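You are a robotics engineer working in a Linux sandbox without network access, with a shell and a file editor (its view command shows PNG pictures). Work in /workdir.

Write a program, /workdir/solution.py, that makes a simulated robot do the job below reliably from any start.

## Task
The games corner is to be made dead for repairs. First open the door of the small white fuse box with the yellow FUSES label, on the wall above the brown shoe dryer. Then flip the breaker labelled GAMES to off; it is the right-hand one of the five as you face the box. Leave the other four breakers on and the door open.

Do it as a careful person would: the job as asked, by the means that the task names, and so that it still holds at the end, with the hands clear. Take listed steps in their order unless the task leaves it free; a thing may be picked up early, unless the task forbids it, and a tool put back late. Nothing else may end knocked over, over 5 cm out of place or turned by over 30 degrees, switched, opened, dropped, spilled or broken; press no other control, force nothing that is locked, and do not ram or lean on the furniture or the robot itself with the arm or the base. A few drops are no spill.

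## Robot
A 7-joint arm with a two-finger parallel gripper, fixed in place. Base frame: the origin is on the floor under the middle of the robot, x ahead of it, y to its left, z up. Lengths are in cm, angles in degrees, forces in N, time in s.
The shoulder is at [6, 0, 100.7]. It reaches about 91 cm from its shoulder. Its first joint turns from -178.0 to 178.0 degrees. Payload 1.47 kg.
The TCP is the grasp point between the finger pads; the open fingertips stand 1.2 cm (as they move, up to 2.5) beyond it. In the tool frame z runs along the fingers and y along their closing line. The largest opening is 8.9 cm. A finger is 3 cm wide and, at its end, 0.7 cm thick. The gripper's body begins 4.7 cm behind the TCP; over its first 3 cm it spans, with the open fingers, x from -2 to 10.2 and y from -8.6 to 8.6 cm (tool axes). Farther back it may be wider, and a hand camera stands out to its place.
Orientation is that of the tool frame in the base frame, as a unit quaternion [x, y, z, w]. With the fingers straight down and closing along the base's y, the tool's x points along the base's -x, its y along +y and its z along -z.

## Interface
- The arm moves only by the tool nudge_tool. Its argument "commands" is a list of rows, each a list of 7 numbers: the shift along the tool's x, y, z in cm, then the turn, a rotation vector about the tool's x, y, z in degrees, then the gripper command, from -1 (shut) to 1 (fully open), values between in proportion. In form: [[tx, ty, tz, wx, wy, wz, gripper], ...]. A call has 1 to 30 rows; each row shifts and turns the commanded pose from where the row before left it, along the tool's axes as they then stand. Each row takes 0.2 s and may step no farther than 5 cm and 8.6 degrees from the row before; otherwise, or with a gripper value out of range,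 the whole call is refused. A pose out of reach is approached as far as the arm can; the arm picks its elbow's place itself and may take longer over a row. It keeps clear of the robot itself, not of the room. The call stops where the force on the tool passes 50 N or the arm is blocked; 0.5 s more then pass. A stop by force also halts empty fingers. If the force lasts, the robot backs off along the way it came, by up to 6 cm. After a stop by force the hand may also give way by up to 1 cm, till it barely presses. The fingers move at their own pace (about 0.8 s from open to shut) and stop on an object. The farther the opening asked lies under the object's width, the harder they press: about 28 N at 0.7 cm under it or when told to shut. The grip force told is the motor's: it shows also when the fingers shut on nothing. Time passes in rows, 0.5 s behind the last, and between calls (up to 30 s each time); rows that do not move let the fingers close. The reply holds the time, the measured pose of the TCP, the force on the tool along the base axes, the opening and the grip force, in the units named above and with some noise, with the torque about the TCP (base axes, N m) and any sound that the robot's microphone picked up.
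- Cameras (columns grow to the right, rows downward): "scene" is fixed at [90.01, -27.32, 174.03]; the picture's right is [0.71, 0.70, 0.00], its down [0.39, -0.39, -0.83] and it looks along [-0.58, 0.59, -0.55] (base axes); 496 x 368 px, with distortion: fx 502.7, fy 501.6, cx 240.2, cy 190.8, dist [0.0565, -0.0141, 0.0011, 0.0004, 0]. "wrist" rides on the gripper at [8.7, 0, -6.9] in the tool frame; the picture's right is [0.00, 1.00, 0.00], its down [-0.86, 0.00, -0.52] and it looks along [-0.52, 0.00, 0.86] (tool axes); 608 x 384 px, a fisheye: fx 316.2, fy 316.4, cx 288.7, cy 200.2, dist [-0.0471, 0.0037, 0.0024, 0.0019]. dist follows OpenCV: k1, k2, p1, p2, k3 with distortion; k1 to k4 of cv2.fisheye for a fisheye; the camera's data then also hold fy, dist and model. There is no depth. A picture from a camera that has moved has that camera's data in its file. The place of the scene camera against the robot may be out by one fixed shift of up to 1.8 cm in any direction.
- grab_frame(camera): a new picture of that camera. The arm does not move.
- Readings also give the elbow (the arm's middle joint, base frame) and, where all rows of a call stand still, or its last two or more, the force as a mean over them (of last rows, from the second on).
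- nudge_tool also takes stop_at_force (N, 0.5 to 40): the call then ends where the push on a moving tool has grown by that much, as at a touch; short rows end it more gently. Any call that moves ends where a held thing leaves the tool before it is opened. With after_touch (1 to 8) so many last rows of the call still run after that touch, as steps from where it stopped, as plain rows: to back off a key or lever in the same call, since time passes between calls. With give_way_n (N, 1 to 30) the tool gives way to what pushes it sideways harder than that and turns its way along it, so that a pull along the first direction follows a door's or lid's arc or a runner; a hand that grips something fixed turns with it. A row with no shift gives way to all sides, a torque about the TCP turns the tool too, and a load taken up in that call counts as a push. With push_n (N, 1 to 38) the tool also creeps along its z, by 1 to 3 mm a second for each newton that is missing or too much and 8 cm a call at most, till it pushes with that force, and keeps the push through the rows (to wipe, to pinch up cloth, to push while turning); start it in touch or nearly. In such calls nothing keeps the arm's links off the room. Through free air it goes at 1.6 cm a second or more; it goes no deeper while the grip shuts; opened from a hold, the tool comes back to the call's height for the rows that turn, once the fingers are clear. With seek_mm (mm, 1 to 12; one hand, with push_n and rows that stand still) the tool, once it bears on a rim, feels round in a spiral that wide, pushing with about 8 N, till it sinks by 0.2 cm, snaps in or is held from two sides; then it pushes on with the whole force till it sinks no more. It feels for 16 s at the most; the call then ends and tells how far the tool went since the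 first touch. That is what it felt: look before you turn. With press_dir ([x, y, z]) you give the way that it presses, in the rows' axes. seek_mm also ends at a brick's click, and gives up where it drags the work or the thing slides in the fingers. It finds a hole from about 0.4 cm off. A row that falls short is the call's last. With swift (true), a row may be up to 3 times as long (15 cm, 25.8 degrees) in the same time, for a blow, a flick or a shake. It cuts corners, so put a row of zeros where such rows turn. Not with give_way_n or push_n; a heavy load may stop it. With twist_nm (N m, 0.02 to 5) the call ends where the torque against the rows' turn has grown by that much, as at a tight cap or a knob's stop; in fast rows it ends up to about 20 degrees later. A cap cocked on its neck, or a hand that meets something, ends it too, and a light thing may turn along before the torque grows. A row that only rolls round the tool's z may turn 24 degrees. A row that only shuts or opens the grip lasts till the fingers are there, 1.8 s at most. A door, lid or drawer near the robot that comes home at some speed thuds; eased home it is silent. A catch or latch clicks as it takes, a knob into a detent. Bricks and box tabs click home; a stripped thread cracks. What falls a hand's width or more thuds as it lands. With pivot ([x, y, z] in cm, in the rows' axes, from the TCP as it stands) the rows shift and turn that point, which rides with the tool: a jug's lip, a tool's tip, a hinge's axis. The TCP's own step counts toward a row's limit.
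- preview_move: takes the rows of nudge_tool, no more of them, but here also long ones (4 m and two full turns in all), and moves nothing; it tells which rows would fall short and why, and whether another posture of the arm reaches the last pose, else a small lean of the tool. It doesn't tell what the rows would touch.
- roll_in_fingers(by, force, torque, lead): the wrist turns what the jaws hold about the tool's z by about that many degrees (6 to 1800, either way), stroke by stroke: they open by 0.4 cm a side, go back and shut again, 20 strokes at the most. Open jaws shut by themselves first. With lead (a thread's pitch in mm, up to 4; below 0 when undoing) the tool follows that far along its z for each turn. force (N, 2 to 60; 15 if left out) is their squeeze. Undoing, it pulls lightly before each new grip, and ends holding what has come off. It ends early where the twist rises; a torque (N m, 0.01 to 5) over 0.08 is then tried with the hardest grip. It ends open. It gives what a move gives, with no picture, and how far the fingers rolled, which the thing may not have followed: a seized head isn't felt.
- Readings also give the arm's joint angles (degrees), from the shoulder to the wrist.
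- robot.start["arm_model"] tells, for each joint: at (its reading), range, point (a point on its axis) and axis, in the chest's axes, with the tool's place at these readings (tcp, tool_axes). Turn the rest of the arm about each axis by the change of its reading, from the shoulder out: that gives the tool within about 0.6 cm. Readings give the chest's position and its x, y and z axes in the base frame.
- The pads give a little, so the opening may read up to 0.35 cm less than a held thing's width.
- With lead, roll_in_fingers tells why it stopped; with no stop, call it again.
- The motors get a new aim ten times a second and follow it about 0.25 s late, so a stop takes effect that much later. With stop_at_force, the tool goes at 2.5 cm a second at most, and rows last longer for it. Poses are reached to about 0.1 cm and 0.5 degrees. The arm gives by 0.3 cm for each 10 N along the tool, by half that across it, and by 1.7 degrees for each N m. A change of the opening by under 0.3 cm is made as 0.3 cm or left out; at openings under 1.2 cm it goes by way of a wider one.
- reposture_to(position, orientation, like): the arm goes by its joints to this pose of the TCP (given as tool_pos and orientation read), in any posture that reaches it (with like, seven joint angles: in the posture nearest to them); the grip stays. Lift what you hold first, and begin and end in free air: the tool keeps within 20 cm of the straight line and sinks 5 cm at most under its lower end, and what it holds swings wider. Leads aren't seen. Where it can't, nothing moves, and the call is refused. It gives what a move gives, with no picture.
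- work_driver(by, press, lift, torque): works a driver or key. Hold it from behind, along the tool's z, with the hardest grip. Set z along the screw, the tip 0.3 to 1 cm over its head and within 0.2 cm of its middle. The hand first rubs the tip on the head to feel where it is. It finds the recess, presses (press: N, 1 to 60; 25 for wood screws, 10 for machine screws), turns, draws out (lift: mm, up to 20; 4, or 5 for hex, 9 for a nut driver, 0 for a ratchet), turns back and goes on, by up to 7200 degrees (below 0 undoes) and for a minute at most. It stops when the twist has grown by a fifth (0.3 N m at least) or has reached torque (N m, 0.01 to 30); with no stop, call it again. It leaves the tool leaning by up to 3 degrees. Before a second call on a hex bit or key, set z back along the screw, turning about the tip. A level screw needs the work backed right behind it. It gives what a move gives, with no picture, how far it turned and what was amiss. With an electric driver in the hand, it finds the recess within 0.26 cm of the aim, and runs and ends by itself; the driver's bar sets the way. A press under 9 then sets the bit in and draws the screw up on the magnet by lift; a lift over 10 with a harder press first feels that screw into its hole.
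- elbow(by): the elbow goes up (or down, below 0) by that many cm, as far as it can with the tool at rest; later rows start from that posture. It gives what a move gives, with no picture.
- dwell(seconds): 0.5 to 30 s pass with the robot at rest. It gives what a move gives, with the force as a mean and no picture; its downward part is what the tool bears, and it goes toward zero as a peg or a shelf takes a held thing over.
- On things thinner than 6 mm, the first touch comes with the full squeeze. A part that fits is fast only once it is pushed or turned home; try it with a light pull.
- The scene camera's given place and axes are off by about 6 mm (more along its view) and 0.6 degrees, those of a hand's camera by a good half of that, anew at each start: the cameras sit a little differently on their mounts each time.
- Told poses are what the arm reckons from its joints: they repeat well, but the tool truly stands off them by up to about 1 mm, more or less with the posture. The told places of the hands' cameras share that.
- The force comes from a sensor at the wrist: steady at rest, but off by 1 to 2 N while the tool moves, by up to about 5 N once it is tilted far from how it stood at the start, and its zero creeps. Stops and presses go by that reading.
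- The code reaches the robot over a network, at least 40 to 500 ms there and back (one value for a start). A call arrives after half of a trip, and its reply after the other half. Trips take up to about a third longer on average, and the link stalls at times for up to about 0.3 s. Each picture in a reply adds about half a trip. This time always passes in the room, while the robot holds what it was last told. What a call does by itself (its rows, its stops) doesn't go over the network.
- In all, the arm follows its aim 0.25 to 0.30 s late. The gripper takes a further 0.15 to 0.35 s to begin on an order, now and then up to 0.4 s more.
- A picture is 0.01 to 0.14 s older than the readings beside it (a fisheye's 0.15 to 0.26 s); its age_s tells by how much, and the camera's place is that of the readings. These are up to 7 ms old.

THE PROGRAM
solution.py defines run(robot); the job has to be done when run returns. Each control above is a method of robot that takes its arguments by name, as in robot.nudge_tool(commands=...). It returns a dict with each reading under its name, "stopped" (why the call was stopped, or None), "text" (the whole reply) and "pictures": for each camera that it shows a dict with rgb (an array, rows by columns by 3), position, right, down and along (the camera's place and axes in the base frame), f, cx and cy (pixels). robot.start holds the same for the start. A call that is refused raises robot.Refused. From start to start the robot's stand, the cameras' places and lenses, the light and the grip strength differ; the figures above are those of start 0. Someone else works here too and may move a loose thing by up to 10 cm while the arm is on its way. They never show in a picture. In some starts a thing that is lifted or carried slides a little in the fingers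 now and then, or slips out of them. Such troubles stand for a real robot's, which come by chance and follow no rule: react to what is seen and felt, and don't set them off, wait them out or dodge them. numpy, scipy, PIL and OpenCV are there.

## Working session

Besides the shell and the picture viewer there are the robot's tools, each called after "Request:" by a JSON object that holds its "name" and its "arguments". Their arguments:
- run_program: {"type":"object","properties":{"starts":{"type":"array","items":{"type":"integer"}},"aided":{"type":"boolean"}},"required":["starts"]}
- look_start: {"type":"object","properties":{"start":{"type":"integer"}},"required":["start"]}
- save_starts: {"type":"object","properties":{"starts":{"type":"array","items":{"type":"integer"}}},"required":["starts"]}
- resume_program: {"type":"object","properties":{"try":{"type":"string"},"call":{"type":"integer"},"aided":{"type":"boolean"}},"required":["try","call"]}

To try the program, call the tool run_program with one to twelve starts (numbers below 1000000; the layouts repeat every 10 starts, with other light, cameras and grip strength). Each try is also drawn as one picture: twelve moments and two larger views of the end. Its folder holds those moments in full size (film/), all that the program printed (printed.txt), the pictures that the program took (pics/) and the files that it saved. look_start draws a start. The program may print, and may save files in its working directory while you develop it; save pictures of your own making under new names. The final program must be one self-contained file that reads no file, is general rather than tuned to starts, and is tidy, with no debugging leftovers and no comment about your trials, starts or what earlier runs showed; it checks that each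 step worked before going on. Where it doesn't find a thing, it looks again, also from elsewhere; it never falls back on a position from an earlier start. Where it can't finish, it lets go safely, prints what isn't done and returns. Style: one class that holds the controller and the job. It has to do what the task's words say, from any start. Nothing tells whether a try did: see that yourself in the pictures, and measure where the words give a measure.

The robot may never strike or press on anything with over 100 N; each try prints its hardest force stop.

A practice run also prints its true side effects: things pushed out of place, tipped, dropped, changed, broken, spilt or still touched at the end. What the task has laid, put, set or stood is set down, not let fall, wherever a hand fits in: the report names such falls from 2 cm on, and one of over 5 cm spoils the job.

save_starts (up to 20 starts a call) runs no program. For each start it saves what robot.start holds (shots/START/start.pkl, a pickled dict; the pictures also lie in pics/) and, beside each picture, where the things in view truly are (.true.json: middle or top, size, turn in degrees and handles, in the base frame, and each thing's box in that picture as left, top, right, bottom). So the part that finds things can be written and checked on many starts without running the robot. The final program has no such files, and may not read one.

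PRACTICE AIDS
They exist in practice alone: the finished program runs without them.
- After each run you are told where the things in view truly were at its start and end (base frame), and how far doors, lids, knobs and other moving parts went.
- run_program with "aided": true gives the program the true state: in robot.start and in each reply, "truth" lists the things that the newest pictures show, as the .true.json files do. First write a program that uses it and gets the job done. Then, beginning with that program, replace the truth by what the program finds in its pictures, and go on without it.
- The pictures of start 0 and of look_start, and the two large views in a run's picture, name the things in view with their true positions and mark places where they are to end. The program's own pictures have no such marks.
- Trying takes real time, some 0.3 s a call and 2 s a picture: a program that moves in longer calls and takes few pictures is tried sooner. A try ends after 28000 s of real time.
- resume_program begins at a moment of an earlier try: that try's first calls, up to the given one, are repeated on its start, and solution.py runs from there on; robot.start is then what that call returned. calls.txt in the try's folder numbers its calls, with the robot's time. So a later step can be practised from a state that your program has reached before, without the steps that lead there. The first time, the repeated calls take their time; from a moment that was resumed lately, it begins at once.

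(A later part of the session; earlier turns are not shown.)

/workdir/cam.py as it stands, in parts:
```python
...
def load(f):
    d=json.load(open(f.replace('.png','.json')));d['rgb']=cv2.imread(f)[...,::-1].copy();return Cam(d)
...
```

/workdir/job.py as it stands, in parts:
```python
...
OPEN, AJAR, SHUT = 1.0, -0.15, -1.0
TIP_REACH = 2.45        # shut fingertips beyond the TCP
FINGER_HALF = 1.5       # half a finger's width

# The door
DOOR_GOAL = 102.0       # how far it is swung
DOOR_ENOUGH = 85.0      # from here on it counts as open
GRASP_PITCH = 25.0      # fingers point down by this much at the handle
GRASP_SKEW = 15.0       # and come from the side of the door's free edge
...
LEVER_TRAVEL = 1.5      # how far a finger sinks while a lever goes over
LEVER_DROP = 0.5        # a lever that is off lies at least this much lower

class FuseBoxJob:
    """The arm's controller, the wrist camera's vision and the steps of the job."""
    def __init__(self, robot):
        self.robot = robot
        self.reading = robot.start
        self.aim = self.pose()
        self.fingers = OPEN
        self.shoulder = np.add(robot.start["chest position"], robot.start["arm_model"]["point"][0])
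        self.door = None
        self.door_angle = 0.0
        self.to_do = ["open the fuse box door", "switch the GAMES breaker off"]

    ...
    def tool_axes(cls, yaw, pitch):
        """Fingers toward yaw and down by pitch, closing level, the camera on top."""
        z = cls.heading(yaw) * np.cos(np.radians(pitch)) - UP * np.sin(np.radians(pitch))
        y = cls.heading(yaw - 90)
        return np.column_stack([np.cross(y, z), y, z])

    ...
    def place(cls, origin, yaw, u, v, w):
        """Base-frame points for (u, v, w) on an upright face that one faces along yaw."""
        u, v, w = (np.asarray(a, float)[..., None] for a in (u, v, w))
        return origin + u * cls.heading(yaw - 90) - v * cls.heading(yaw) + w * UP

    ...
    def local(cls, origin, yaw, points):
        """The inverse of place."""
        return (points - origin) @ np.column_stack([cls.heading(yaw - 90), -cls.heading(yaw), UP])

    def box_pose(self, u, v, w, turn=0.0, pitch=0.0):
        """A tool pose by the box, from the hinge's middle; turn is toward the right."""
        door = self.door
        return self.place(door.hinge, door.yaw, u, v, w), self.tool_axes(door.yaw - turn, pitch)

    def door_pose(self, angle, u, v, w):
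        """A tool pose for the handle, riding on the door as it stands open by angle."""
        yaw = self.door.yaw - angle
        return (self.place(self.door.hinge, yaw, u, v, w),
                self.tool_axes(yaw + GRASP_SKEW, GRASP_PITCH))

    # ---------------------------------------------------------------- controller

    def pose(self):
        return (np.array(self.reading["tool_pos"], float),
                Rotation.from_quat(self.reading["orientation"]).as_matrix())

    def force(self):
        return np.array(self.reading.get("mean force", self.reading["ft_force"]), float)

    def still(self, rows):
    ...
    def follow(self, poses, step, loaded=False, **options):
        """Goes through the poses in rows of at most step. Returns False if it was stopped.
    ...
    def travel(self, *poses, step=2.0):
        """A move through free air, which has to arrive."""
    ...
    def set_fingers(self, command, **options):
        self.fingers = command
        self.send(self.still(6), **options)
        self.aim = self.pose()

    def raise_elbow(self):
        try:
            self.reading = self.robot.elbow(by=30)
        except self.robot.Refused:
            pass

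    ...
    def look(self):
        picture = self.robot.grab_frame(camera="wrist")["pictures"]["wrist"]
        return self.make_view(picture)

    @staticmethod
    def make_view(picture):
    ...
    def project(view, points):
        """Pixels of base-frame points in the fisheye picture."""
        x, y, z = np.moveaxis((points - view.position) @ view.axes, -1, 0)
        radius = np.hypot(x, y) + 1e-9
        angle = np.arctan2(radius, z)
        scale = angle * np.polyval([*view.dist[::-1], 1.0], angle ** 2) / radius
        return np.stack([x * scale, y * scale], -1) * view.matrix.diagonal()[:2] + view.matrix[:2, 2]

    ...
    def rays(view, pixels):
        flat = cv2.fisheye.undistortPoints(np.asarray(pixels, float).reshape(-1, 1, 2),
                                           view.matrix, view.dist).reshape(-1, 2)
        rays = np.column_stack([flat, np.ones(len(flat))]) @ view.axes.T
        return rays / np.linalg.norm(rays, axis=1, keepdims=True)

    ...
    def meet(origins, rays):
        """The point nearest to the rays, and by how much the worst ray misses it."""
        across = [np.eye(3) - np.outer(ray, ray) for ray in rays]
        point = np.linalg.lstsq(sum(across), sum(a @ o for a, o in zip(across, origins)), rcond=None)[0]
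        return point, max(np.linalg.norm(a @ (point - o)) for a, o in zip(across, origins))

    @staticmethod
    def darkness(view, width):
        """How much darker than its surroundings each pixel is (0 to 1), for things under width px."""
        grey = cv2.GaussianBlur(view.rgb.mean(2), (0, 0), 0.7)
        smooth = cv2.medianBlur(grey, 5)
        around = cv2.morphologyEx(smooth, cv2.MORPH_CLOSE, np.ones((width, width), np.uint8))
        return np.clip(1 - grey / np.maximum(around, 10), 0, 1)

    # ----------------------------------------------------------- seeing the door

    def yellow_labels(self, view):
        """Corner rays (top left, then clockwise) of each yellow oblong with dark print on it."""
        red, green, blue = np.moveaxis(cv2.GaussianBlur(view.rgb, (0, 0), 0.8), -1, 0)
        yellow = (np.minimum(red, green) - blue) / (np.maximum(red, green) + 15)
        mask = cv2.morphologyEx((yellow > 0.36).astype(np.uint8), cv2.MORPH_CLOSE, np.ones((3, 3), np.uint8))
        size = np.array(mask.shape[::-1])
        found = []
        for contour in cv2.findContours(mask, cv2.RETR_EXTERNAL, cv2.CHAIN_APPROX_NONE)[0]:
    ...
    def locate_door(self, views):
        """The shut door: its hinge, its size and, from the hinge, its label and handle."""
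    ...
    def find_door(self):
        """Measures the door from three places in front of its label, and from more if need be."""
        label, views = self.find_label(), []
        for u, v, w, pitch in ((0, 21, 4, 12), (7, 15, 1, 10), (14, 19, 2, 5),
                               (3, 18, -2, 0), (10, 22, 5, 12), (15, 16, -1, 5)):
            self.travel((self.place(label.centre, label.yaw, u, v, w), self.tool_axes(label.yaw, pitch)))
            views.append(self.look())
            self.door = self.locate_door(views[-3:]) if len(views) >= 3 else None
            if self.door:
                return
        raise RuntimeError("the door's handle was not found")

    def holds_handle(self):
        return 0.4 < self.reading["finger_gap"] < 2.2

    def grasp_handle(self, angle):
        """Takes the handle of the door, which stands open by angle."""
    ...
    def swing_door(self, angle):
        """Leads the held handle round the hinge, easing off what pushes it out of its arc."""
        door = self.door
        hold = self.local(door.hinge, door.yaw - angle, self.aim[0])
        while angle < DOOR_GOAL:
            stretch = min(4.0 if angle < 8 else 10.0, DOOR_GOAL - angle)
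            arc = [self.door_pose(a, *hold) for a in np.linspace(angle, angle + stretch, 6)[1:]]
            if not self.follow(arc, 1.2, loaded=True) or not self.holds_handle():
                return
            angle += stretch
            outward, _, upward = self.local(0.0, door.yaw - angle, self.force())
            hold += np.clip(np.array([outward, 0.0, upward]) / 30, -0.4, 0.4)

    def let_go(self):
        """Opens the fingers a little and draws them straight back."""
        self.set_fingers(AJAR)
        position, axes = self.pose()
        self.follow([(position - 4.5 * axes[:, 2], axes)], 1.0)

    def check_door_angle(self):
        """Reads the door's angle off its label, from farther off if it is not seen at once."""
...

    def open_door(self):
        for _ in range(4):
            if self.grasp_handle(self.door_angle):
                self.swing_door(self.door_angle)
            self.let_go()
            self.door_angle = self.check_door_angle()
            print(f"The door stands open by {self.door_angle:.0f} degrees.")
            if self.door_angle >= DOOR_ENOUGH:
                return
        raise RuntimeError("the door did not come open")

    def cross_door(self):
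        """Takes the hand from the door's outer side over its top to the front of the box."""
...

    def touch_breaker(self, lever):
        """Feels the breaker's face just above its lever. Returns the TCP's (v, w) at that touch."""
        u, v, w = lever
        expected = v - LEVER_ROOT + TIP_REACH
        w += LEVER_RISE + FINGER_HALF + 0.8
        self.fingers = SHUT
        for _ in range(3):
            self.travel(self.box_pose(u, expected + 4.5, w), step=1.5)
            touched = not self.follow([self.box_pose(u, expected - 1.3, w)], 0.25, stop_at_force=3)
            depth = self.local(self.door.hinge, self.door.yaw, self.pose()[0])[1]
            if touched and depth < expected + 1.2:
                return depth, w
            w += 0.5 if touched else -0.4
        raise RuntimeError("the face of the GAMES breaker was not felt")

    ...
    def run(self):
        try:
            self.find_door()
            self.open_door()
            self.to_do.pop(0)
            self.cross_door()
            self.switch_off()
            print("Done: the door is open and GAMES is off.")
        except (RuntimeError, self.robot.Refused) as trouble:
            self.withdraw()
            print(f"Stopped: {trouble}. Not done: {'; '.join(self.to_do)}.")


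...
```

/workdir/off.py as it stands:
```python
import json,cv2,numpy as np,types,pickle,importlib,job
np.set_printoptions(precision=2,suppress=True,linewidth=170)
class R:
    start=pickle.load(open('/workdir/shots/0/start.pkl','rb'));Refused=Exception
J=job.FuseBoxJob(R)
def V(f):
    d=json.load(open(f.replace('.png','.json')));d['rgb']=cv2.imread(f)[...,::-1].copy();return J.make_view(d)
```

```bash
cd /workdir && cp job.py job_v1.py && python3 - <<'EOF'
import re
s=open('job.py').read()
def rep(a,b,n=1):
    global s
    assert s.count(a)==n,(a,s.count(a))
    s=s.replace(a,b)

rep('''FINGER_HALF = 1.5       # half a finger's width
''','''FINGER_HALF = 1.5       # half a finger's width
OPEN_TIPS = np.array([[FINGER_HALF, -4.8, 1.2], [FINGER_HALF, 4.8, 1.2]])  # their upper edges, tool frame
''')
rep('''DOOR_GOAL = 102.0       # how far it is swung
DOOR_ENOUGH = 85.0      # from here on it counts as open
''','''PULL_GOAL = 50.0        # how far it is pulled by its handle
PUSH_GOAL = 102.0       # and then pushed from its inner side
DOOR_SLACK = 10.0       # by how much it may stay short of either
''')
rep("LEVER_DROP = 0.5        #","LEVER_DROP = 0.35       #")
rep('''        self.door = None
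        self.door_angle = 0.0
''','''        self.camera_shift = np.zeros(3)
        self.door = None
        self.door_angle = 0.0
''')
rep('''    # ---------------------------------------------------------------- controller
''','''    def edge_pose(self, angle, v, rise, turn=-25.0, pitch=50.0):
        """A tool pose at the top edge of the door, which stands open by angle."""
        door = self.door
        return (self.place(door.hinge, door.yaw - angle, door.width - 7, v, door.top + rise),
                self.tool_axes(door.yaw - turn, pitch))

    # ---------------------------------------------------------------- controller
''')
rep('''    def raise_elbow(self):
''','''    def back_off(self):
        position, axes = self.pose()
        self.follow([(position - 4.5 * axes[:, 2], axes)], 1.0)

    def raise_elbow(self):
''')
rep('''        picture = self.robot.grab_frame(camera="wrist")["pictures"]["wrist"]
        return self.make_view(picture)
''','''        self.reading = self.robot.grab_frame(camera="wrist")
        view = self.make_view(self.reading["pictures"]["wrist"])
        view.tcp, view.tool = self.pose()
        view.position += view.tool @ self.camera_shift
        return view
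''')
rep('''    # ----------------------------------------------------------- seeing the door
''','''    def calibrate_camera(self, views):
        """Corrects the camera's place on the hand by the black fingertips, open in all these views."""
        view = views[-1]
        brightest = np.max([each.rgb.mean(2) for each in views], axis=0)
        tips, pixels = view.tcp + OPEN_TIPS @ view.tool.T, []
        for column, row in self.project(view, tips).astype(int):
            window = brightest[row - 50:row + 80, column - 55:column + 55]
            dark = window < (np.percentile(window, 5) + np.median(window[:25])) / 2
            rows = np.flatnonzero(dark[:-3].sum(1) >= 8)
            edge = np.flatnonzero(dark[rows[0] + 3]) if len(rows) else []
            if len(edge) == 0 or np.ptp(edge) > 45:
                return
            pixels.append((column - 55 + (edge[0] + edge[-1]) / 2, row - 50 + rows[0] - 0.5))
        position, miss = self.meet(tips, self.rays(view, pixels))
        shift = (position - view.position) @ view.tool
        if miss < 0.25 and np.linalg.norm(self.camera_shift + shift) < 1.8:
            self.camera_shift += shift
            for each in views:
                each.position += each.tool @ shift

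    # ----------------------------------------------------------- seeing the door
''')
rep('''            self.door = self.locate_door(views[-3:]) if len(views) >= 3 else None
            if self.door:
                return
''','''            if len(views) >= 3:
                self.calibrate_camera(views)
                self.door = self.locate_door(views[-3:])
                if self.door:
                    return
''')
rep('''        while angle < DOOR_GOAL:
            stretch = min(4.0 if angle < 8 else 10.0, DOOR_GOAL - angle)
''','''        while angle < PULL_GOAL:
            stretch = min(4.0 if angle < 8 else 7.0, PULL_GOAL - angle)
''')
rep('''    def let_go(self):
        """Opens the fingers a little and draws them straight back."""
        self.set_fingers(AJAR)
        position, axes = self.pose()
        self.follow([(position - 4.5 * axes[:, 2], axes)], 1.0)

''','')
a=s.index('    def open_door(self):');b=s.index('    def touch_breaker(self')
s=s[:a]+'''    def pull_door(self):
        """Opens the door half way by its handle."""
        for _ in range(4):
            if self.grasp_handle(self.door_angle):
                self.swing_door(self.door_angle)
            self.set_fingers(AJAR)
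            self.back_off()
            self.door_angle = self.check_door_angle()
            if self.door_angle > PULL_GOAL - DOOR_SLACK:
                return
        raise RuntimeError("the door did not come open")

    def push_door(self):
        """Reaches over the door and pushes it wide open from within, which keeps the arm clear of it."""
        angle = self.door_angle
        self.set_fingers(SHUT)
        self.travel(self.edge_pose(angle, 7, 5.5, 5, 35), self.edge_pose(angle, -5, 5.5, -10, 45), step=1.5)
        self.travel(self.edge_pose(angle, -5, 4))
        if not self.follow([self.edge_pose(angle, -5, -0.9)], 0.5, stop_at_force=6):
            raise RuntimeError("the fingers did not get behind the door")
        self.follow([self.edge_pose(a, -3.0, -0.9) for a in np.linspace(angle, PUSH_GOAL, 30)[1:]], 1.2)
        self.travel(self.edge_pose(PUSH_GOAL, -7, -0.9), self.edge_pose(PUSH_GOAL, -8, 4))
        self.look()
        self.fingers = OPEN
        self.travel(self.box_pose(12, 24, 15, -30, 25))
        self.look()
        self.travel(self.box_pose(18, 20, 9, -30, 15))
        self.look()
        self.travel(self.box_pose(self.door.width / 2 + 5, 16, 6, -5, 10))
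        self.raise_elbow()

'''+s[b:]
rep('''        try:
            self.let_go()
''','''        try:
            if self.holds_handle():
                self.set_fingers(AJAR)
            self.back_off()
''')
rep('''            self.open_door()
            self.to_do.pop(0)
            self.cross_door()
''','''            self.pull_door()
            self.push_door()
            self.to_do.pop(0)
''')
open('job.py','w').write(s)
EOF
cat > dbg.py <<'EOF'


import sys
np.set_printoptions(precision=2,suppress=True,linewidth=200)
def _w(*a):
    with open('log.txt','a') as f:print(*a,file=f)
def _wrap(name):
    f=getattr(FuseBoxJob,name)
    def g(self,*a,**k):
        r=f(self,*a,**k);_w('##',name,str(r if name!='calibrate_camera' else self.camera_shift).replace('np.float64','').replace('\n',' '));return r
    setattr(FuseBoxJob,name,g)
for n in ('find_label','locate_door','locate_levers','touch_breaker','grasp_handle','see_door_angle','calibrate_camera','see_open_angle','angle_by_label','angle_by_edges'):
    if hasattr(FuseBoxJob,n):_wrap(n)
def _log(self,tag):
    r=self.reading;p=np.array(r['tool_pos']);e=np.array(r['elbow'])
    if self.door:p,e=(self.local(self.door.hinge,self.door.yaw,x) for x in (p,e))
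    st=[];f=sys._getframe(2)
    while f:
        if f.f_code.co_name not in('follow','travel','g','run','_send') and 'solution' in f.f_code.co_filename:st.append(f.f_code.co_name)
        f=f.f_back
    notes=[l for l in r['text'].split('\n') if ':' not in l or 'short' in l or 'reach' in l]
    _w(tag,st[0] if st else '',r['time_s'],'p',p,'F',self.force().round(1),'gap',r['finger_gap'],'q',np.round(r['joint angles']).astype(int),'el',e.round(0),(r['stopped'] or '')[:60],r.get('heard',''),notes or '')
    if notes:print('NOTE',st[0],r['time_s'],str(notes)[:150])
_s=FuseBoxJob.send
def _send(self,rows,**k):
    r=_s(self,rows,**k);_log(self,'S');return r
FuseBoxJob.send=_send
_e=FuseBoxJob.raise_elbow
def _el(self):
    _e(self);_log(self,'ELBOW')
FuseBoxJob.raise_elbow=_el
EOF
cat job.py dbg.py > solution.py && python3 -c "import solution"; cat runs/009_start5/calls.txt | head -20; python3 -c "
import pickle;d=pickle.load(open('shots/0/start.pkl','rb'));print(d.keys())"
```

```text
1 3.2 s nudge_tool
2 5.8 s nudge_tool
3 8.6 s nudge_tool
4 8.8 s grab_frame
5 11.6 s nudge_tool
6 11.7 s grab_frame
7 14.5 s nudge_tool
8 14.6 s grab_frame
9 17.0 s nudge_tool
10 17.3 s grab_frame
11 19.5 s nudge_tool
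12 19.7 s grab_frame
13 21.8 s nudge_tool
14 22.0 s grab_frame
15 24.8 s nudge_tool
16 27.9 s nudge_tool
17 30.4 s nudge_tool
18 32.5 s nudge_tool
19 34.5 s nudge_tool
20 36.6 s nudge_tool
dict_keys(['stopped', 'text', 'time_s', 'tool_pos', 'orientation', 'ft_force', 'wrist_torque', 'finger_gap', 'grasp_force', 'joint angles', 'elbow', 'chest position', 'chest axes', 'pictures', 'arm_model'])
```

```bash
cd /workdir && diff job_v1.py job.py | head -200; cat job.py dbg.py | cmp - solution.py && echo same
```

```text
20a21
> OPEN_TIPS = np.array([[FINGER_HALF, -4.8, 1.2], [FINGER_HALF, 4.8, 1.2]])  # their upper edges, tool frame
23,24c24,26
< DOOR_GOAL = 102.0       # how far it is swung
< DOOR_ENOUGH = 85.0      # from here on it counts as open
---
> PULL_GOAL = 50.0        # how far it is pulled by its handle
> PUSH_GOAL = 102.0       # and then pushed from its inner side
> DOOR_SLACK = 10.0       # by how much it may stay short of either
33c35
< LEVER_DROP = 0.5        # a lever that is off lies at least this much lower
---
> LEVER_DROP = 0.35       # a lever that is off lies at least this much lower
44a47
>         self.camera_shift = np.zeros(3)
83a87,92
>     def edge_pose(self, angle, v, rise, turn=-25.0, pitch=50.0):
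>         """A tool pose at the top edge of the door, which stands open by angle."""
>         door = self.door
>         return (self.place(door.hinge, door.yaw - angle, door.width - 7, v, door.top + rise),
>                 self.tool_axes(door.yaw - turn, pitch))
> 
142a152,155
>     def back_off(self):
>         position, axes = self.pose()
>         self.follow([(position - 4.5 * axes[:, 2], axes)], 1.0)
> 
152,153c165,169
<         picture = self.robot.grab_frame(camera="wrist")["pictures"]["wrist"]
<         return self.make_view(picture)
---
>         self.reading = self.robot.grab_frame(camera="wrist")
>         view = self.make_view(self.reading["pictures"]["wrist"])
>         view.tcp, view.tool = self.pose()
>         view.position += view.tool @ self.camera_shift
>         return view
202a219,238
>     def calibrate_camera(self, views):
>         """Corrects the camera's place on the hand by the black fingertips, open in all these views."""
>         view = views[-1]
>         brightest = np.max([each.rgb.mean(2) for each in views], axis=0)
>         tips, pixels = view.tcp + OPEN_TIPS @ view.tool.T, []
>         for column, row in self.project(view, tips).astype(int):
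>             window = brightest[row - 50:row + 80, column - 55:column + 55]
>             dark = window < (np.percentile(window, 5) + np.median(window[:25])) / 2
>             rows = np.flatnonzero(dark[:-3].sum(1) >= 8)
>             edge = np.flatnonzero(dark[rows[0] + 3]) if len(rows) else []
>             if len(edge) == 0 or np.ptp(edge) > 45:
>                 return
>             pixels.append((column - 55 + (edge[0] + edge[-1]) / 2, row - 50 + rows[0] - 0.5))
>         position, miss = self.meet(tips, self.rays(view, pixels))
>         shift = (position - view.position) @ view.tool
>         if miss < 0.25 and np.linalg.norm(self.camera_shift + shift) < 1.8:
>             self.camera_shift += shift
>             for each in views:
>                 each.position += each.tool @ shift
> 
434,436c470,474
<             self.door = self.locate_door(views[-3:]) if len(views) >= 3 else None
<             if self.door:
<                 return
---
>             if len(views) >= 3:
>                 self.calibrate_camera(views)
>                 self.door = self.locate_door(views[-3:])
>                 if self.door:
>                     return
459,460c497,498
<         while angle < DOOR_GOAL:
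<             stretch = min(4.0 if angle < 8 else 10.0, DOOR_GOAL - angle)
---
>         while angle < PULL_GOAL:
>             stretch = min(4.0 if angle < 8 else 7.0, PULL_GOAL - angle)
468,473d505
<     def let_go(self):
<         """Opens the fingers a little and draws them straight back."""
<         self.set_fingers(AJAR)
<         position, axes = self.pose()
<         self.follow([(position - 4.5 * axes[:, 2], axes)], 1.0)
< 
484c516,517
<     def open_door(self):
---
>     def pull_door(self):
>         """Opens the door half way by its handle."""
488c521,522
<             self.let_go()
---
>             self.set_fingers(AJAR)
>             self.back_off()
490,491c524
<             print(f"The door stands open by {self.door_angle:.0f} degrees.")
<             if self.door_angle >= DOOR_ENOUGH:
---
>             if self.door_angle > PULL_GOAL - DOOR_SLACK:
495,502c528,544
<     def cross_door(self):
<         """Takes the hand from the door's outer side over its top to the front of the box."""
<         door = self.door
<         height = door.top + 7
<         beside = self.place(door.hinge, door.yaw - self.door_angle, door.width - 9, 8, height)
<         self.travel((beside, self.tool_axes(door.yaw - 50, 20)), step=1.5)
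<         self.travel(self.box_pose(5, 20, height, 35, 20), step=1.5)
<         self.travel(self.box_pose(door.width / 2 + 5, 16, height - 4, 5, 15))
---
>     def push_door(self):
>         """Reaches over the door and pushes it wide open from within, which keeps the arm clear of it."""
>         angle = self.door_angle
>         self.set_fingers(SHUT)
>         self.travel(self.edge_pose(angle, 7, 5.5, 5, 35), self.edge_pose(angle, -5, 5.5, -10, 45), step=1.5)
>         self.travel(self.edge_pose(angle, -5, 4))
>         if not self.follow([self.edge_pose(angle, -5, -0.9)], 0.5, stop_at_force=6):
>             raise RuntimeError("the fingers did not get behind the door")
>         self.follow([self.edge_pose(a, -3.0, -0.9) for a in np.linspace(angle, PUSH_GOAL, 30)[1:]], 1.2)
>         self.travel(self.edge_pose(PUSH_GOAL, -7, -0.9), self.edge_pose(PUSH_GOAL, -8, 4))
>         self.look()
>         self.fingers = OPEN
>         self.travel(self.box_pose(12, 24, 15, -30, 25))
>         self.look()
>         self.travel(self.box_pose(18, 20, 9, -30, 15))
>         self.look()
>         self.travel(self.box_pose(self.door.width / 2 + 5, 16, 6, -5, 10))
553c595,597
<             self.let_go()
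---
>             if self.holds_handle():
>                 self.set_fingers(AJAR)
>             self.back_off()
560c604,605
<             self.open_door()
---
>             self.pull_door()
>             self.push_door()
562d606
<             self.cross_door()
same
```

Request:
{"name": "run_program", "arguments": {"starts": [5,9]}}

```text
start 5: the program crashed; ended at 9 s after 4 calls; force stops 0; side effects: none; picture: runs/010_start5/film.png
truly, at the start (base frame, cm): fuse box door middle [54.0, 30.8, 120.0], turned to 0.0 degrees (shut 0.0, open 120.0)
truly, at the end (base frame, cm): fuse box door middle [54.0, 30.8, 120.0], turned to 0.0 degrees (shut 0.0, open 120.0); gel dispenser lever middle [74.8, 3.1, 146.4], turned to -0.0 degrees (shut 0.0, open 14.0)
truly, parts that move: fuse box door turns from 0 (shut) to 120 (open) degrees: 0 at the start, 0 to 0 on the way, 0 at the end; gel dispenser lever turns from 0 (shut) to 14 (open) degrees: -0 at the start, -0 to -0 on the way, -0 at the end
Traceback (most recent call last):
  File "solution.py", line 615, in run
    FuseBoxJob(robot).run()
    ~~~~~~~~~~~~~~~~~~~~~^^
  File "solution.py", line 603, in run
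    self.find_door()
    ~~~~~~~~~~~~~~^^
  File "solution.py", line 465, in find_door
    label, views = self.find_label(), []
                   ~~~~~~~~~~~~~~~^^
  File "solution.py", line 625, in g
    r=f(self,*a,**k);_w('##',name,str(r if name!='calibrate_camera' else self.camera_shift).replace('np.float64','').replace('\n',' '));return r
  File "solution.py", line 457, in find_label
    views.append(self.look())
                 ~~~~~~~~~^^
  File "solution.py", line 167, in look
    view.tcp, view.tool = self.pose()
                          ~~~~~~~~~^^
  File "solution.py", line 96, in pose
    return (np.array(self.reading["tool_pos"], float),
                     ~~~~~~~~~~~~^^^^^^^^^^^^
KeyError: 'tool_pos'

start 9: the program crashed; ended at 8 s after 4 calls; force stops 0; side effects: none; picture: runs/010_start9/film.png
truly, at the start (base frame, cm): fuse box door middle [53.3, 36.6, 120.0], turned to 0.0 degrees (shut 0.0, open 120.0)
truly, at the end (base frame, cm): fuse box door middle [53.3, 36.6, 120.0], turned to 0.0 degrees (shut 0.0, open 120.0); gel dispenser lever middle [79.1, 13.5, 146.4], turned to -0.0 degrees (shut 0.0, open 14.0)
truly, parts that move: fuse box door turns from 0 (shut) to 120 (open) degrees: 0 at the start, 0 to 0 on the way, 0 at the end; gel dispenser lever turns from 0 (shut) to 14 (open) degrees: -0 at the start, -0 to -0 on the way, -0 at the end
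Traceback (most recent call last):
  File "solution.py", line 615, in run
    FuseBoxJob(robot).run()
    ~~~~~~~~~~~~~~~~~~~~~^^
  File "solution.py", line 603, in run
    self.find_door()
    ~~~~~~~~~~~~~~^^
  File "solution.py", line 465, in find_door
    label, views = self.find_label(), []
                   ~~~~~~~~~~~~~~~^^
  File "solution.py", line 625, in g
    r=f(self,*a,**k);_w('##',name,str(r if name!='calibrate_camera' else self.camera_shift).replace('np.float64','').replace('\n',' '));return r
  File "solution.py", line 457, in find_label
    views.append(self.look())
                 ~~~~~~~~~^^
  File "solution.py", line 167, in look
    view.tcp, view.tool = self.pose()
                          ~~~~~~~~~^^
  File "solution.py", line 96, in pose
    return (np.array(self.reading["tool_pos"], float),
                     ~~~~~~~~~~~~^^^^^^^^^^^^
KeyError: 'tool_pos'
```

```bash
cd /workdir && python3 - <<'EOF'
s=open('job.py').read()
def rep(a,b,n=1):
    global s
    assert s.count(a)==n,(a,s.count(a))
    s=s.replace(a,b)
rep('''        self.reading = self.robot.grab_frame(camera="wrist")
        view = self.make_view(self.reading["pictures"]["wrist"])
        view.tcp, view.tool = self.pose()
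        view.position += view.tool @ self.camera_shift
''','''        view = self.make_view(self.robot.grab_frame(camera="wrist")["pictures"]["wrist"])
        view.position += view.axes @ self.camera_shift
''')
rep('''        view = views[-1]
        brightest = np.max([each.rgb.mean(2) for each in views], axis=0)
        tips, pixels = view.tcp + OPEN_TIPS @ view.tool.T, []
        for column, row in self.project(view, tips).astype(int):
''','''        start = self.robot.start
        told = self.make_view(start["pictures"]["wrist"])
        tips = start["tool_pos"] + Rotation.from_quat(start["orientation"]).apply(OPEN_TIPS)
        brightest, pixels = np.max([view.rgb.mean(2) for view in views], axis=0), []
        for column, row in self.project(told, tips).astype(int):
''')
rep('''        position, miss = self.meet(tips, self.rays(view, pixels))
        shift = (position - view.position) @ view.tool
        if miss < 0.25 and np.linalg.norm(self.camera_shift + shift) < 1.8:
            self.camera_shift += shift
            for each in views:
                each.position += each.tool @ shift
''','''        position, miss = self.meet(tips, self.rays(told, pixels))
        shift = (position - told.position) @ told.axes
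        if miss < 0.25 and np.linalg.norm(shift) < 1.8:
            for view in views:
                view.position += view.axes @ (shift - self.camera_shift)
            self.camera_shift = shift
''')
open('job.py','w').write(s)
EOF
cat > t8.py <<'EOF'
from off import *
import glob,re
for run in ['008_start4']+[f'009_start{i}' for i in (0,1,2,3,5,6,7,8,9)]:
    s=int(run.split('start')[1]);st=pickle.load(open(f'shots/{s}/start.pkl','rb'))
    class RR: start=st;Refused=Exception
    j=job.FuseBoxJob(RR)
    piv=np.array(json.load(open(f'shots/{s}/pics/000_scene.true.json'))['things'][0]['pivot'])
    txt=open(f'runs/{run}/printed.txt').read()
    n=len(re.findall('S find_label',txt))-2+3
    fs=sorted(glob.glob(f'runs/{run}/pics/*wrist.png'))[1:n+1];Vs=[V(f) for f in fs][-3:]
    j.calibrate_camera(Vs);d=j.locate_door(Vs)
    print(run,j.camera_shift,j.local(piv,d.yaw,d.hinge),round(d.width,2),round(d.top,2),d.handle)
EOF
python3 t8.py; cat job.py dbg.py > solution.py
```

```text
008_start4 [0.19 0.07 0.27] [ 0.24 -0.3   0.22] 33.84 12.83 [29.84  3.8   0.  ]
009_start0 [0.   0.12 0.92] [ 0.25 -0.07  0.15] 33.77 12.91 [29.77  3.9   0.  ]
009_start1 [0.06 0.29 0.5 ] [-0.03  0.49  0.25] 33.62 13.43 [29.62  4.    0.  ]
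009_start2 [0.32 0.11 0.37] [ 0.04 -0.15  0.22] 33.85 13.47 [29.85  3.7   0.  ]
009_start3 [-0.39  0.17  0.  ] [0.14 0.22 0.15] 33.79 13.51 [29.79  4.    0.  ]
009_start5 [0.23 0.25 0.46] [ 0.17 -0.29  0.11] 33.74 13.48 [29.84  3.8   0.  ]
009_start6 [ 0.02 -0.05 -0.84] [ 0.04 -0.49  0.14] 33.85 13.42 [29.85  3.6   0.  ]
009_start7 [-0.11  0.03  0.48] [ 0.17 -0.3   0.25] 33.82 12.88 [29.82  3.7   0.  ]
009_start8 [ 0.07 -0.19 -0.41] [-0.04 -0.29  0.13] 33.82 13.53 [29.82  3.8   0.  ]
009_start9 [-0.43  0.19  0.08] [ 0.01 -0.23  0.31] 33.8 12.82 [29.8  3.6  0. ]
```

Request:
{"name": "run_program", "arguments": {"starts": [5,9]}}

```text
start 5: the program ran to its end; ended at 122 s after 66 calls; force stops 0; side effects: none; picture: runs/011_start5/film.png
truly, at the start (base frame, cm): fuse box door middle [54.0, 30.8, 120.0], turned to 0.0 degrees (shut 0.0, open 120.0)
truly, at the end (base frame, cm): fuse box door middle [27.4, 35.9, 120.0], turned to 102.4 degrees (shut 0.0, open 120.0); games breaker middle [63.1, 24.6, 119.4], turned to -28.0 degrees (shut -28.0, open 28.0); care breaker middle [56.1, 33.0, 120.6], turned to 28.0 degrees (shut -28.0, open 28.0); air breaker middle [59.6, 28.8, 120.6], turned to 28.0 degrees (shut -28.0, open 28.0); bench breaker middle [52.6, 37.3, 120.6], turned to 28.0 degrees (shut -28.0, open 28.0); cardio breaker middle [49.1, 41.5, 120.6], turned to 28.0 degrees (shut -28.0, open 28.0); gel dispenser lever middle [74.8, 3.1, 146.4], turned to -0.0 degrees (shut 0.0, open 14.0)
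truly, parts that move: fuse box door turns from 0 (shut) to 120 (open) degrees: 0 at the start, 0 to 102.4 on the way, 102.4 at the end; gel dispenser lever turns from 0 (shut) to 14 (open) degrees: -0 at the start, -0 to -0 on the way, -0 at the end; games breaker turns from -28 (shut) to 28 (open) degrees: 28 at the start, -28 to 28 on the way, -28 at the end; cardio breaker turns from -28 (shut) to 28 (open) degrees: 28 at the start, 28 to 28 on the way, 28 at the end; bench breaker turns from -28 (shut) to 28 (open) degrees: 28 at the start, 28 to 28 on the way, 28 at the end; care breaker turns from -28 (shut) to 28 (open) degrees: 28 at the start, 28 to 28 on the way, 28 at the end; air breaker turns from -28 (shut) to 28 (open) degrees: 28 at the start, 28 to 28 on the way, 28 at the end; fresh air fan dial turns from -75 (shut) to 75 (open) degrees: -75 at the start, -75 to -75 on the way, -75 at the end
NOTE push_door 87.0 ['out of reach, approached as far as the arm can: row 1']
Done: the door is open and GAMES is off.

start 9: the program ran to its end; ended at 117 s after 67 calls; force stops 0; side effects: none; picture: runs/011_start9/film.png
truly, at the start (base frame, cm): fuse box door middle [53.3, 36.6, 120.0], turned to 0.0 degrees (shut 0.0, open 120.0)
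truly, at the end (base frame, cm): fuse box door middle [26.3, 36.3, 120.0], turned to 101.8 degrees (shut 0.0, open 120.0); games breaker middle [63.4, 32.2, 119.4], turned to -28.0 degrees (shut -28.0, open 28.0); care breaker middle [54.9, 39.2, 120.6], turned to 28.0 degrees (shut -28.0, open 28.0); air breaker middle [59.2, 35.7, 120.6], turned to 28.0 degrees (shut -28.0, open 28.0); bench breaker middle [50.7, 42.7, 120.6], turned to 28.0 degrees (shut -28.0, open 28.0); cardio breaker middle [46.4, 46.1, 120.6], turned to 28.0 degrees (shut -28.0, open 28.0); gel dispenser lever middle [79.1, 13.5, 146.4], turned to -0.0 degrees (shut 0.0, open 14.0)
truly, parts that move: fuse box door turns from 0 (shut) to 120 (open) degrees: 0 at the start, 0 to 101.8 on the way, 101.8 at the end; gel dispenser lever turns from 0 (shut) to 14 (open) degrees: -0 at the start, -0 to -0 on the way, -0 at the end; fresh air fan dial turns from -75 (shut) to 75 (open) degrees: -75 at the start, -75 to -75 on the way, -75 at the end; games breaker turns from -28 (shut) to 28 (open) degrees: 28 at the start, -28 to 28 on the way, -28 at the end; cardio breaker turns from -28 (shut) to 28 (open) degrees: 28 at the start, 28 to 28 on the way, 28 at the end; bench breaker turns from -28 (shut) to 28 (open) degrees: 28 at the start, 28 to 28 on the way, 28 at the end; care breaker turns from -28 (shut) to 28 (open) degrees: 28 at the start, 28 to 28 on the way, 28 at the end; air breaker turns from -28 (shut) to 28 (open) degrees: 28 at the start, 28 to 28 on the way, 28 at the end
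NOTE push_door 82.9 ['out of reach, approached as far as the arm can: row 1']
Done: the door is open and GAMES is off.
```

```bash
cd /workdir && ls runs/011_start5 && for s in 5 9; do f=$(find runs/011_start$s -name log.txt); grep -v -e 'S find_label' -e 'S find_door' $f | cut -c1-200; echo; done
```

```text
calls.txt
film
film.png
log.txt
pics
printed.txt
solution.py
## find_label namespace(centre=array([ 53.76,  31.33, 126.11]), yaw=(39.720619449320154), width=(13.874153759878718), height=(3.268679456812684), error=(0.10130737347565905))
## calibrate_camera [0.23 0.25 0.46]
## locate_door namespace(hinge=array([ 42.92,  44.01, 120.24]), yaw=(40.228013381246875), width=(33.715506126292105), top=(13.425203804317254), handle=array([29.72,  3.9 ,  0.  ]), label=namespace(cen
S grasp_handle 24.5 p [30.84  8.68  2.17] F [ 0.7 -0.3 -1.8] gap 3.81 q [102 -74 -58 119 -53  43  -6] el [36. 66. -9.]   
S grasp_handle 27.8 p [29.63  4.32 -0.02] F [ 0.5 -0.6 -1.8] gap 3.81 q [107 -70 -64 117 -56  37  -4] el [36. 63. -7.]   
S set_fingers 30.3 p [29.84  4.27 -0.06] F [ 2.6 -1.2 -1.7] gap 0.95 q [107 -70 -64 117 -56  37  -4] el [36. 63. -7.]   
## grasp_handle True
S swing_door 32.4 p [29.48  6.41 -0.06] F [ 1.8 -2.4 -1.7] gap 0.95 q [102 -69 -62 122 -59  35   2] el [35. 65. -7.]   
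S swing_door 34.5 p [28.97  8.43 -0.1 ] F [ 1.9 -3.4 -1.6] gap 0.95 q [ 96 -67 -60 127 -61  33   8] el [34. 68. -6.]   
S swing_door 36.6 p [27.71 11.97 -0.08] F [-0.5  0.5  1.2] gap 0.95 q [ 85 -65 -54 135 -65  31  19] el [31. 71. -5.]   
S swing_door 38.7 p [26.1  15.2  -0.11] F [-0.5  1.1 -0.6] gap 0.95 q [ 75 -64 -46 142 -67  32  30] el [27. 75. -4.]   
S swing_door 40.8 p [24.07 18.32 -0.14] F [-0.4 -0.   1.3] gap 0.95 q [ 67 -66 -36 147 -68  35  40] el [24. 78. -4.]   
S swing_door 42.9 p [21.67 21.11 -0.12] F [-0.4 -0.1 -0.7] gap 0.95 q [ 61 -68 -25 151 -66  42  49] el [21. 80. -4.]   
S swing_door 45.0 p [18.87 23.68 -0.14] F [-0.3  0.6  2. ] gap 0.95 q [ 57 -70 -12 154 -61  49  57] el [18. 81. -5.]   
S swing_door 47.1 p [15.9  25.79 -0.12] F [-1.2 -1.6  1.5] gap 0.95 q [ 56 -69   0 153 -56  58  64] el [17. 81. -4.]   
S set_fingers 49.6 p [15.87 25.76 -0.19] F [-0.8 -0.4 -0.5] gap 3.81 q [ 56 -69   0 153 -56  58  64] el [17. 81. -4.]   
S back_off 51.7 p [13.56 29.11  1.75] F [-0.9 -0.5 -1.1] gap 3.81 q [ 58 -73   6 151 -50  66  62] el [17. 82. -6.]   
## see_door_angle 50.75
S set_fingers 54.5 p [13.57 29.1   1.74] F [-0.7 -0.5 -1.1] gap 0.0 q [ 58 -73   6 151 -50  66  62] el [17. 82. -6.]   
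S push_door 57.9 p [11.49 25.1  18.91] F [-0.2 -0.3 -1.2] gap 0.0 q [ 76 -52 -10 108 -34  74  26] el [22. 72.  3.]   
S push_door 60.6 p [20.79 17.54 18.9 ] F [ 0.2 -0.3 -1.3] gap 0.0 q [ 93 -42 -34  87 -27  81  -1] el [24. 64.  5.]   
S push_door 62.5 p [20.74 17.52 17.49] F [ 0.4 -0.3 -1.3] gap 0.0 q [103 -41 -42  78 -21  90 -16] el [26. 61.  5.]   
S push_door 65.6 p [20.73 17.5  12.52] F [ 0.6 -0.1 -1. ] gap 0.0 q [ 98 -48 -40  93 -24  83 -14] el [28. 64.  3.]   
S push_door 73.6 p [-2.67 26.79 12.45] F [ 0.3 -0.3 -1.2] gap 0.0 q [ 90 -47 -11 109 -18  78  13] el [24. 67.  4.]   
S push_door 75.3 p [ 1.38 27.62 12.58] F [ 0.3 -0.4 -1.4] gap 0.0 q [ 90 -51 -13 110 -19  81  10] el [26. 68.  3.]   
S push_door 77.0 p [ 2.23 27.77 17.38] F [ 0.3 -0.4 -1. ] gap 0.0 q [ 90 -46 -13  97 -17  87   7] el [24. 67.  5.]   
S push_door 79.5 p [11.99 24.01 14.99] F [ 1.1 -0.7 -1.6] gap 8.87 q [ 93 -71 -26 122 -26  58  -4] el [32. 71. -6.]   
S push_door 81.9 p [18.   20.08  9.  ] F [ 1.  -0.7 -1.9] gap 8.87 q [ 93 -83 -40 134 -34  43 -11] el [ 35.  71. -12.]   
S push_door 84.4 p [21.89 15.99  5.95] F [-0.  -0.6 -1.7] gap 8.87 q [ 71 -64 -44 146 -52  10  14] el [25. 76. -3.]   
ELBOW push_door 87.0 p [21.91 15.96  6.01] F [ 0.3 -0.7 -2. ] gap 8.87 q [ 39 -49 -12 144  62  14 -73] el [10. 75.  3.]   ['out of reach, approached as far as the arm can: row 1']
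S locate_levers 88.9 p [25.85 13.03  0.  ] F [ 0.3 -0.9 -1.6] gap 8.87 q [ 96 -71 -45 150  53 -35 -96] el [34. 68. -7.]   
S locate_levers 91.0 p [17.87 12.98 -0.01] F [ 0.  -1.  -1.7] gap 8.87 q [108 -66 -42 155  48 -53 -83] el [34. 63. -4.]   
## locate_levers [[ 5.86 -4.03  0.02]  [11.36 -4.03 -0.01]  [16.91 -3.86  0.03]  [22.39 -3.8   0.05]  [27.96 -3.77  0.07]]
S touch_breaker 94.3 p [27.88  2.52  3.84] F [ 0.3 -0.7 -1.9] gap 0.0 q [114 -59 -58 129  45 -32 -92] el [34. 59. -2.]   
S touch_breaker 98.7 p [27.89 -1.54  3.78] F [-0.1 -0.7 -1.8] gap 0.0 q [122 -56 -65 122  42 -31 -91] el [33. 55. -1.] stopped in row 18: the force on the tool changed by as much   
## touch_breaker ((-1.543727549628034), (3.7653098339543023))
S press_lever 100.4 p [27.99 -0.54  3.77] F [ 0.  -0.8 -1.8] gap 0.0 q [120 -57 -63 124  42 -32 -90] el [33. 56. -1.]   
S press_lever 101.7 p [28.01 -0.54  3.46] F [ 0.1 -0.6 -1.8] gap 0.0 q [120 -57 -64 124  41 -32 -90] el [34. 56. -2.]   
S press_lever 103.0 p [28.   -0.55  3.14] F [-0.  -0.8 -1.8] gap 0.0 q [120 -58 -64 125  41 -33 -90] el [34. 56. -2.]   
S press_lever 104.2 p [28.01 -0.56  2.82] F [ 0.1 -0.9 -1.5] gap 0.0 q [120 -58 -64 125  40 -33 -90] el [34. 56. -2.]   
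S press_lever 105.5 p [28.02 -0.54  2.81] F [ 0.4 -1.   2. ] gap 0.0 q [120 -59 -64 126  39 -34 -90] el [34. 56. -2.]   
S press_lever 106.8 p [28.02 -0.51  2.78] F [-0.9 -2.5  5.7] gap 0.0 q [121 -59 -64 126  39 -34 -90] el [34. 56. -3.]   
S press_lever 108.1 p [28.02 -0.46  2.72] F [-0.2 -1.9  8.4] gap 0.0 q [121 -60 -64 126  38 -34 -90] el [34. 56. -3.]   
S press_lever 109.6 p [28.01 -0.35  2.53] F [-1.6 -2.9 10.4] gap 0.0 q [121 -60 -64 127  38 -35 -90] el [35. 56. -3.]   
S press_lever 110.9 p [27.96 -0.42  1.62] F [-1.5 -2.7  2.7] gap 0.0 q [121 -61 -65 127  37 -35 -90] el [35. 56. -3.]   
S press_lever 112.2 p [27.97 -0.42  1.6 ] F [-1.6 -2.1  5.3] gap 0.0 q [121 -62 -65 128  36 -35 -90] el [35. 56. -4.]   
S press_lever 113.5 p [27.97 -0.4   1.11] F [-2.6 -2.5  3.1] gap 0.0 q [121 -62 -65 128  36 -35 -90] el [35. 56. -4.]  click 
S press_lever 116.8 p [27.97  5.45  3.75] F [-0.  -0.8 -1.8] gap 0.0 q [106 -59 -54 134  47 -31 -91] el [33. 62. -2.]   
S locate_levers 118.9 p [25.89 12.98  0.01] F [-0.  -0.8 -1.8] gap 8.87 q [ 95 -70 -46 151  49 -34 -92] el [33. 69. -6.]   
S locate_levers 121.2 p [17.83 12.98 -0.01] F [ 0.  -0.8 -1.6] gap 8.87 q [105 -64 -42 156  47 -50 -81] el [34. 64. -3.]   
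## locate_levers [[ 5.76 -4.16 -0.05]  [11.42 -3.8   0.07]  [16.82 -3.98 -0.  ]  [22.36 -3.71  0.09]  [27.9  -3.45 -0.69]]

## find_label namespace(centre=array([ 53.39,  36.68, 125.94]), yaw=(50.59934120997188), width=(13.880333109352051), height=(3.258867325463363), error=(0.0869325959929515))
## calibrate_camera [-0.43  0.19  0.08]
## locate_door namespace(hinge=array([ 39.77,  47.41, 120.18]), yaw=(51.10744530197174), width=(33.77352024175934), top=(12.812771196228905), handle=array([29.77,  3.6 ,  0.  ]), label=namespace(centr
S grasp_handle 23.0 p [30.89  8.35  2.11] F [ 0.2  0.8 -0.1] gap 3.76 q [ 83 -21 -63 109  44  43 -75] el [12. 63.  9.]   
S grasp_handle 26.0 p [29.72  3.99  0.04] F [-0.2  0.9 -0.2] gap 3.76 q [ 95 -14 -74 107  52  41 -80] el [11. 59.  9.]   
S set_fingers 28.4 p [29.95  3.99  0.03] F [ 3.6  1.4 -0.1] gap 0.96 q [ 96 -14 -75 106  52  41 -80] el [11. 59.  9.]   
## grasp_handle True
S swing_door 30.4 p [29.6   6.13  0.04] F [ 2.2 -1.   0.2] gap 0.96 q [ 84 -19 -60 113  46  34 -75] el [11. 62.  9.]   
S swing_door 32.4 p [29.12  8.15  0.04] F [ 1.9 -1.7  0.1] gap 0.96 q [ 75 -24 -51 119  42  28 -69] el [11. 64.  9.]   
S swing_door 34.5 p [27.93 11.62  0.04] F [ 0.7 -0.3  0.2] gap 0.96 q [ 62 -30 -37 129  35  21 -59] el [ 9. 68.  8.]   
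S swing_door 36.5 p [26.27 14.93  0.05] F [-0.5  2.1  0.2] gap 0.96 q [ 48 -35 -23 138  30  16 -48] el [ 5. 71.  7.]   
S swing_door 38.5 p [24.24 18.06  0.03] F [0.1 0.7 0.1] gap 0.96 q [ 35 -42 -10 145  26  14 -36] el [-0. 73.  6.]   
S swing_door 41.3 p [21.85 20.92  0.03] F [ 0.4  1.8 -0.5] gap 0.96 q [ 23 -50   2 151  24  16 -24] el [-6. 75.  3.]   
S swing_door 43.3 p [19.13 23.45  0.01] F [-0.1  0.5 -1.2] gap 0.96 q [ 14 -60  13 155  23  20 -13] el [-11.  76.  -0.]   
S swing_door 45.3 p [16.16 25.6   0.01] F [-0.3  1.8 -0.1] gap 0.96 q [  7 -71  22 156  22  28  -2] el [-16.  76.  -5.]   
S set_fingers 48.5 p [16.11 25.6   0.05] F [-0.   0.8 -0.8] gap 3.8 q [  7 -71  22 156  22  29  -2] el [-16.  76.  -5.]   
S back_off 50.6 p [13.78 28.96  1.98] F [-0.2  0.8 -0.4] gap 3.8 q [  8 -80  19 155  20  39   0] el [-17.  77.  -9.]   
## see_door_angle 50.5
S set_fingers 53.3 p [13.79 28.96  1.98] F [-0.1  0.8 -0.4] gap 0.0 q [  8 -80  19 155  20  39   0] el [-17.  77.  -9.]   
S push_door 56.7 p [11.67 25.09 18.28] F [-0.1  0.8  0. ] gap 0.0 q [ 25 -47   1 110  19  64 -20] el [-4. 74.  4.]   
S push_door 59.3 p [20.88 17.45 18.3 ] F [-0.   0.6 -0.3] gap 0.0 q [ 34 -17 -16  81  25  81 -40] el [ 4. 62. 10.]   
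S push_door 61.1 p [20.83 17.53 16.8 ] F [-0.2  0.9 -0.2] gap 0.0 q [ 36  -7 -23  69  32  97 -54] el [ 6. 58. 10.]   
S push_door 64.1 p [20.9  17.46 11.93] F [ 0.2  0.7 -0.3] gap 0.0 q [ 35 -14 -20  85  30  88 -57] el [ 5. 61. 10.]   
S push_door 72.1 p [-2.58 26.68 11.81] F [-0.2  0.7 -0. ] gap 0.0 q [ 32 -46   6 110  28  82 -33] el [-3. 74.  5.]   
S push_door 73.5 p [ 1.23 27.64 11.9 ] F [-0.   0.8 -0.5] gap 0.0 q [ 32 -45   2 109  26  85 -36] el [-2. 74.  5.]   
S push_door 75.1 p [ 2.28 27.85 16.85] F [-0.2  0.6 -0.1] gap 0.0 q [ 34 -39  -1  96  26  91 -35] el [-1. 72.  7.]   
S push_door 77.4 p [12.   23.99 14.98] F [ 0.1  1.1 -0.1] gap 8.88 q [ 40 -43 -18 115  42  70 -61] el [ 2. 74.  5.]   
S push_door 79.5 p [17.94 20.01  9.05] F [-0.1  1.   0. ] gap 8.88 q [ 46 -39 -30 124  54  60 -80] el [ 5. 73.  6.]   
S push_door 81.8 p [21.85 16.02  5.9 ] F [-0.1  0.9 -0.1] gap 8.88 q [ 43 -40 -18 136  69  26 -85] el [ 3. 73.  6.]   
ELBOW push_door 82.9 p [21.86 16.02  5.92] F [0.  0.9 0.1] gap 8.88 q [ 34 -38 -12 135  75  31 -87] el [ 0. 72.  7.]   ['out of reach, approached as far as the arm can: row 1']
S locate_levers 84.7 p [25.9  12.93  0.04] F [ 0.2  0.9 -0.1] gap 8.88 q [  38  -29  -19  137  113   32 -127] el [ 3. 68.  9.]   
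S locate_levers 86.8 p [17.87 13.09 -0.02] F [0.  1.1 0.1] gap 8.88 q [  39  -36   -8  142  127   23 -134] el [ 1. 71.  7.]   
## locate_levers [[ 6.   -3.8   0.28]  [11.46 -3.78  0.25]  [16.94 -3.74  0.2 ]  [22.36 -3.58  0.25]  [27.96 -3.88  0.1 ]]
S touch_breaker 90.1 p [27.97  2.38  3.88] F [ 0.2  1.1 -0.2] gap 0.0 q [  36   -9  -14  115  116   32 -122] el [ 5. 58. 10.]   
S touch_breaker 94.3 p [27.97 -1.77  3.78] F [-0.5  0.9 -0.1] gap 0.0 q [  37   -2  -13  108  118   31 -122] el [ 6. 54. 10.] stopped in row 18: the force on the tool changed by as much   
## touch_breaker ((-1.7705689613814195), (3.8021092748496104))
S press_lever 96.0 p [27.99 -0.76  3.9 ] F [-0.   0.9 -0.2] gap 0.0 q [  37   -3  -13  109  117   31 -122] el [ 6. 55. 10.]   
S press_lever 97.2 p [27.99 -0.78  3.59] F [ 0.2  0.9 -0.2] gap 0.0 q [  37   -3  -13  110  118   32 -122] el [ 6. 55. 10.]   
S press_lever 98.4 p [27.99 -0.77  3.29] F [ 0.2  1.2 -0.2] gap 0.0 q [  36   -3  -13  110  118   32 -123] el [ 5. 55. 10.]   
S press_lever 99.6 p [27.99 -0.77  2.99] F [ 0.2  1.1 -0. ] gap 0.0 q [  36   -3  -13  110  118   32 -124] el [ 6. 55. 10.]   
S press_lever 100.8 p [27.94 -0.77  2.83] F [0.  1.4 2. ] gap 0.0 q [  36   -3  -13  110  120   32 -125] el [ 6. 55. 10.]   
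S press_lever 102.0 p [27.94 -0.76  2.82] F [1.  1.7 5.4] gap 0.0 q [  36   -3  -13  111  121   32 -126] el [ 5. 55. 10.]   
S press_lever 103.2 p [27.94 -0.75  2.8 ] F [1.4 1.9 8. ] gap 0.0 q [  36   -3  -13  111  121   32 -126] el [ 6. 55. 10.]   
S press_lever 104.4 p [27.96 -0.72  2.77] F [ 1.7  1.8 10.7] gap 0.0 q [  36   -3  -13  111  122   33 -127] el [ 5. 55. 10.]   
S press_lever 105.7 p [27.96 -0.71  2.75] F [ 0.   0.9 13.3] gap 0.0 q [  36   -3  -13  111  122   33 -127] el [ 6. 55. 10.]   
S press_lever 107.0 p [27.96 -0.68  2.72] F [ 0.2  1.  16. ] gap 0.0 q [  36   -3  -13  111  123   33 -128] el [ 6. 55. 10.]   
S press_lever 108.2 p [27.95 -0.64  2.69] F [ 0.6  1.3 18. ] gap 0.0 q [  36   -3  -13  112  124   34 -129] el [ 6. 55. 10.]   
S press_lever 109.5 p [28.04 -0.48  1.02] F [-4.1 -2.3 10.3] gap 0.0 q [  36   -3  -13  113  123   34 -129] el [ 6. 55. 10.]  click 
S press_lever 112.7 p [27.97  5.21  3.81] F [-0.3  1.  -0.1] gap 0.0 q [  34  -14  -14  120  115   33 -122] el [ 4. 60. 10.]   
S locate_levers 114.7 p [25.88 13.03  0.01] F [-0.3  0.9 -0.3] gap 8.88 q [  34  -29  -16  137  113   35 -126] el [ 2. 68.  9.]   
S locate_levers 116.6 p [17.82 12.94 -0.01] F [-0.1  0.7 -0.2] gap 8.88 q [  34  -36   -4  142  127   25 -132] el [ 0. 71.  7.]   
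## locate_levers [[ 5.75 -4.16  0.15]  [11.24 -4.22  0.11]  [16.82 -4.22  0.04]  [22.36 -4.11  0.06]  [28.04 -4.11 -0.85]]
```

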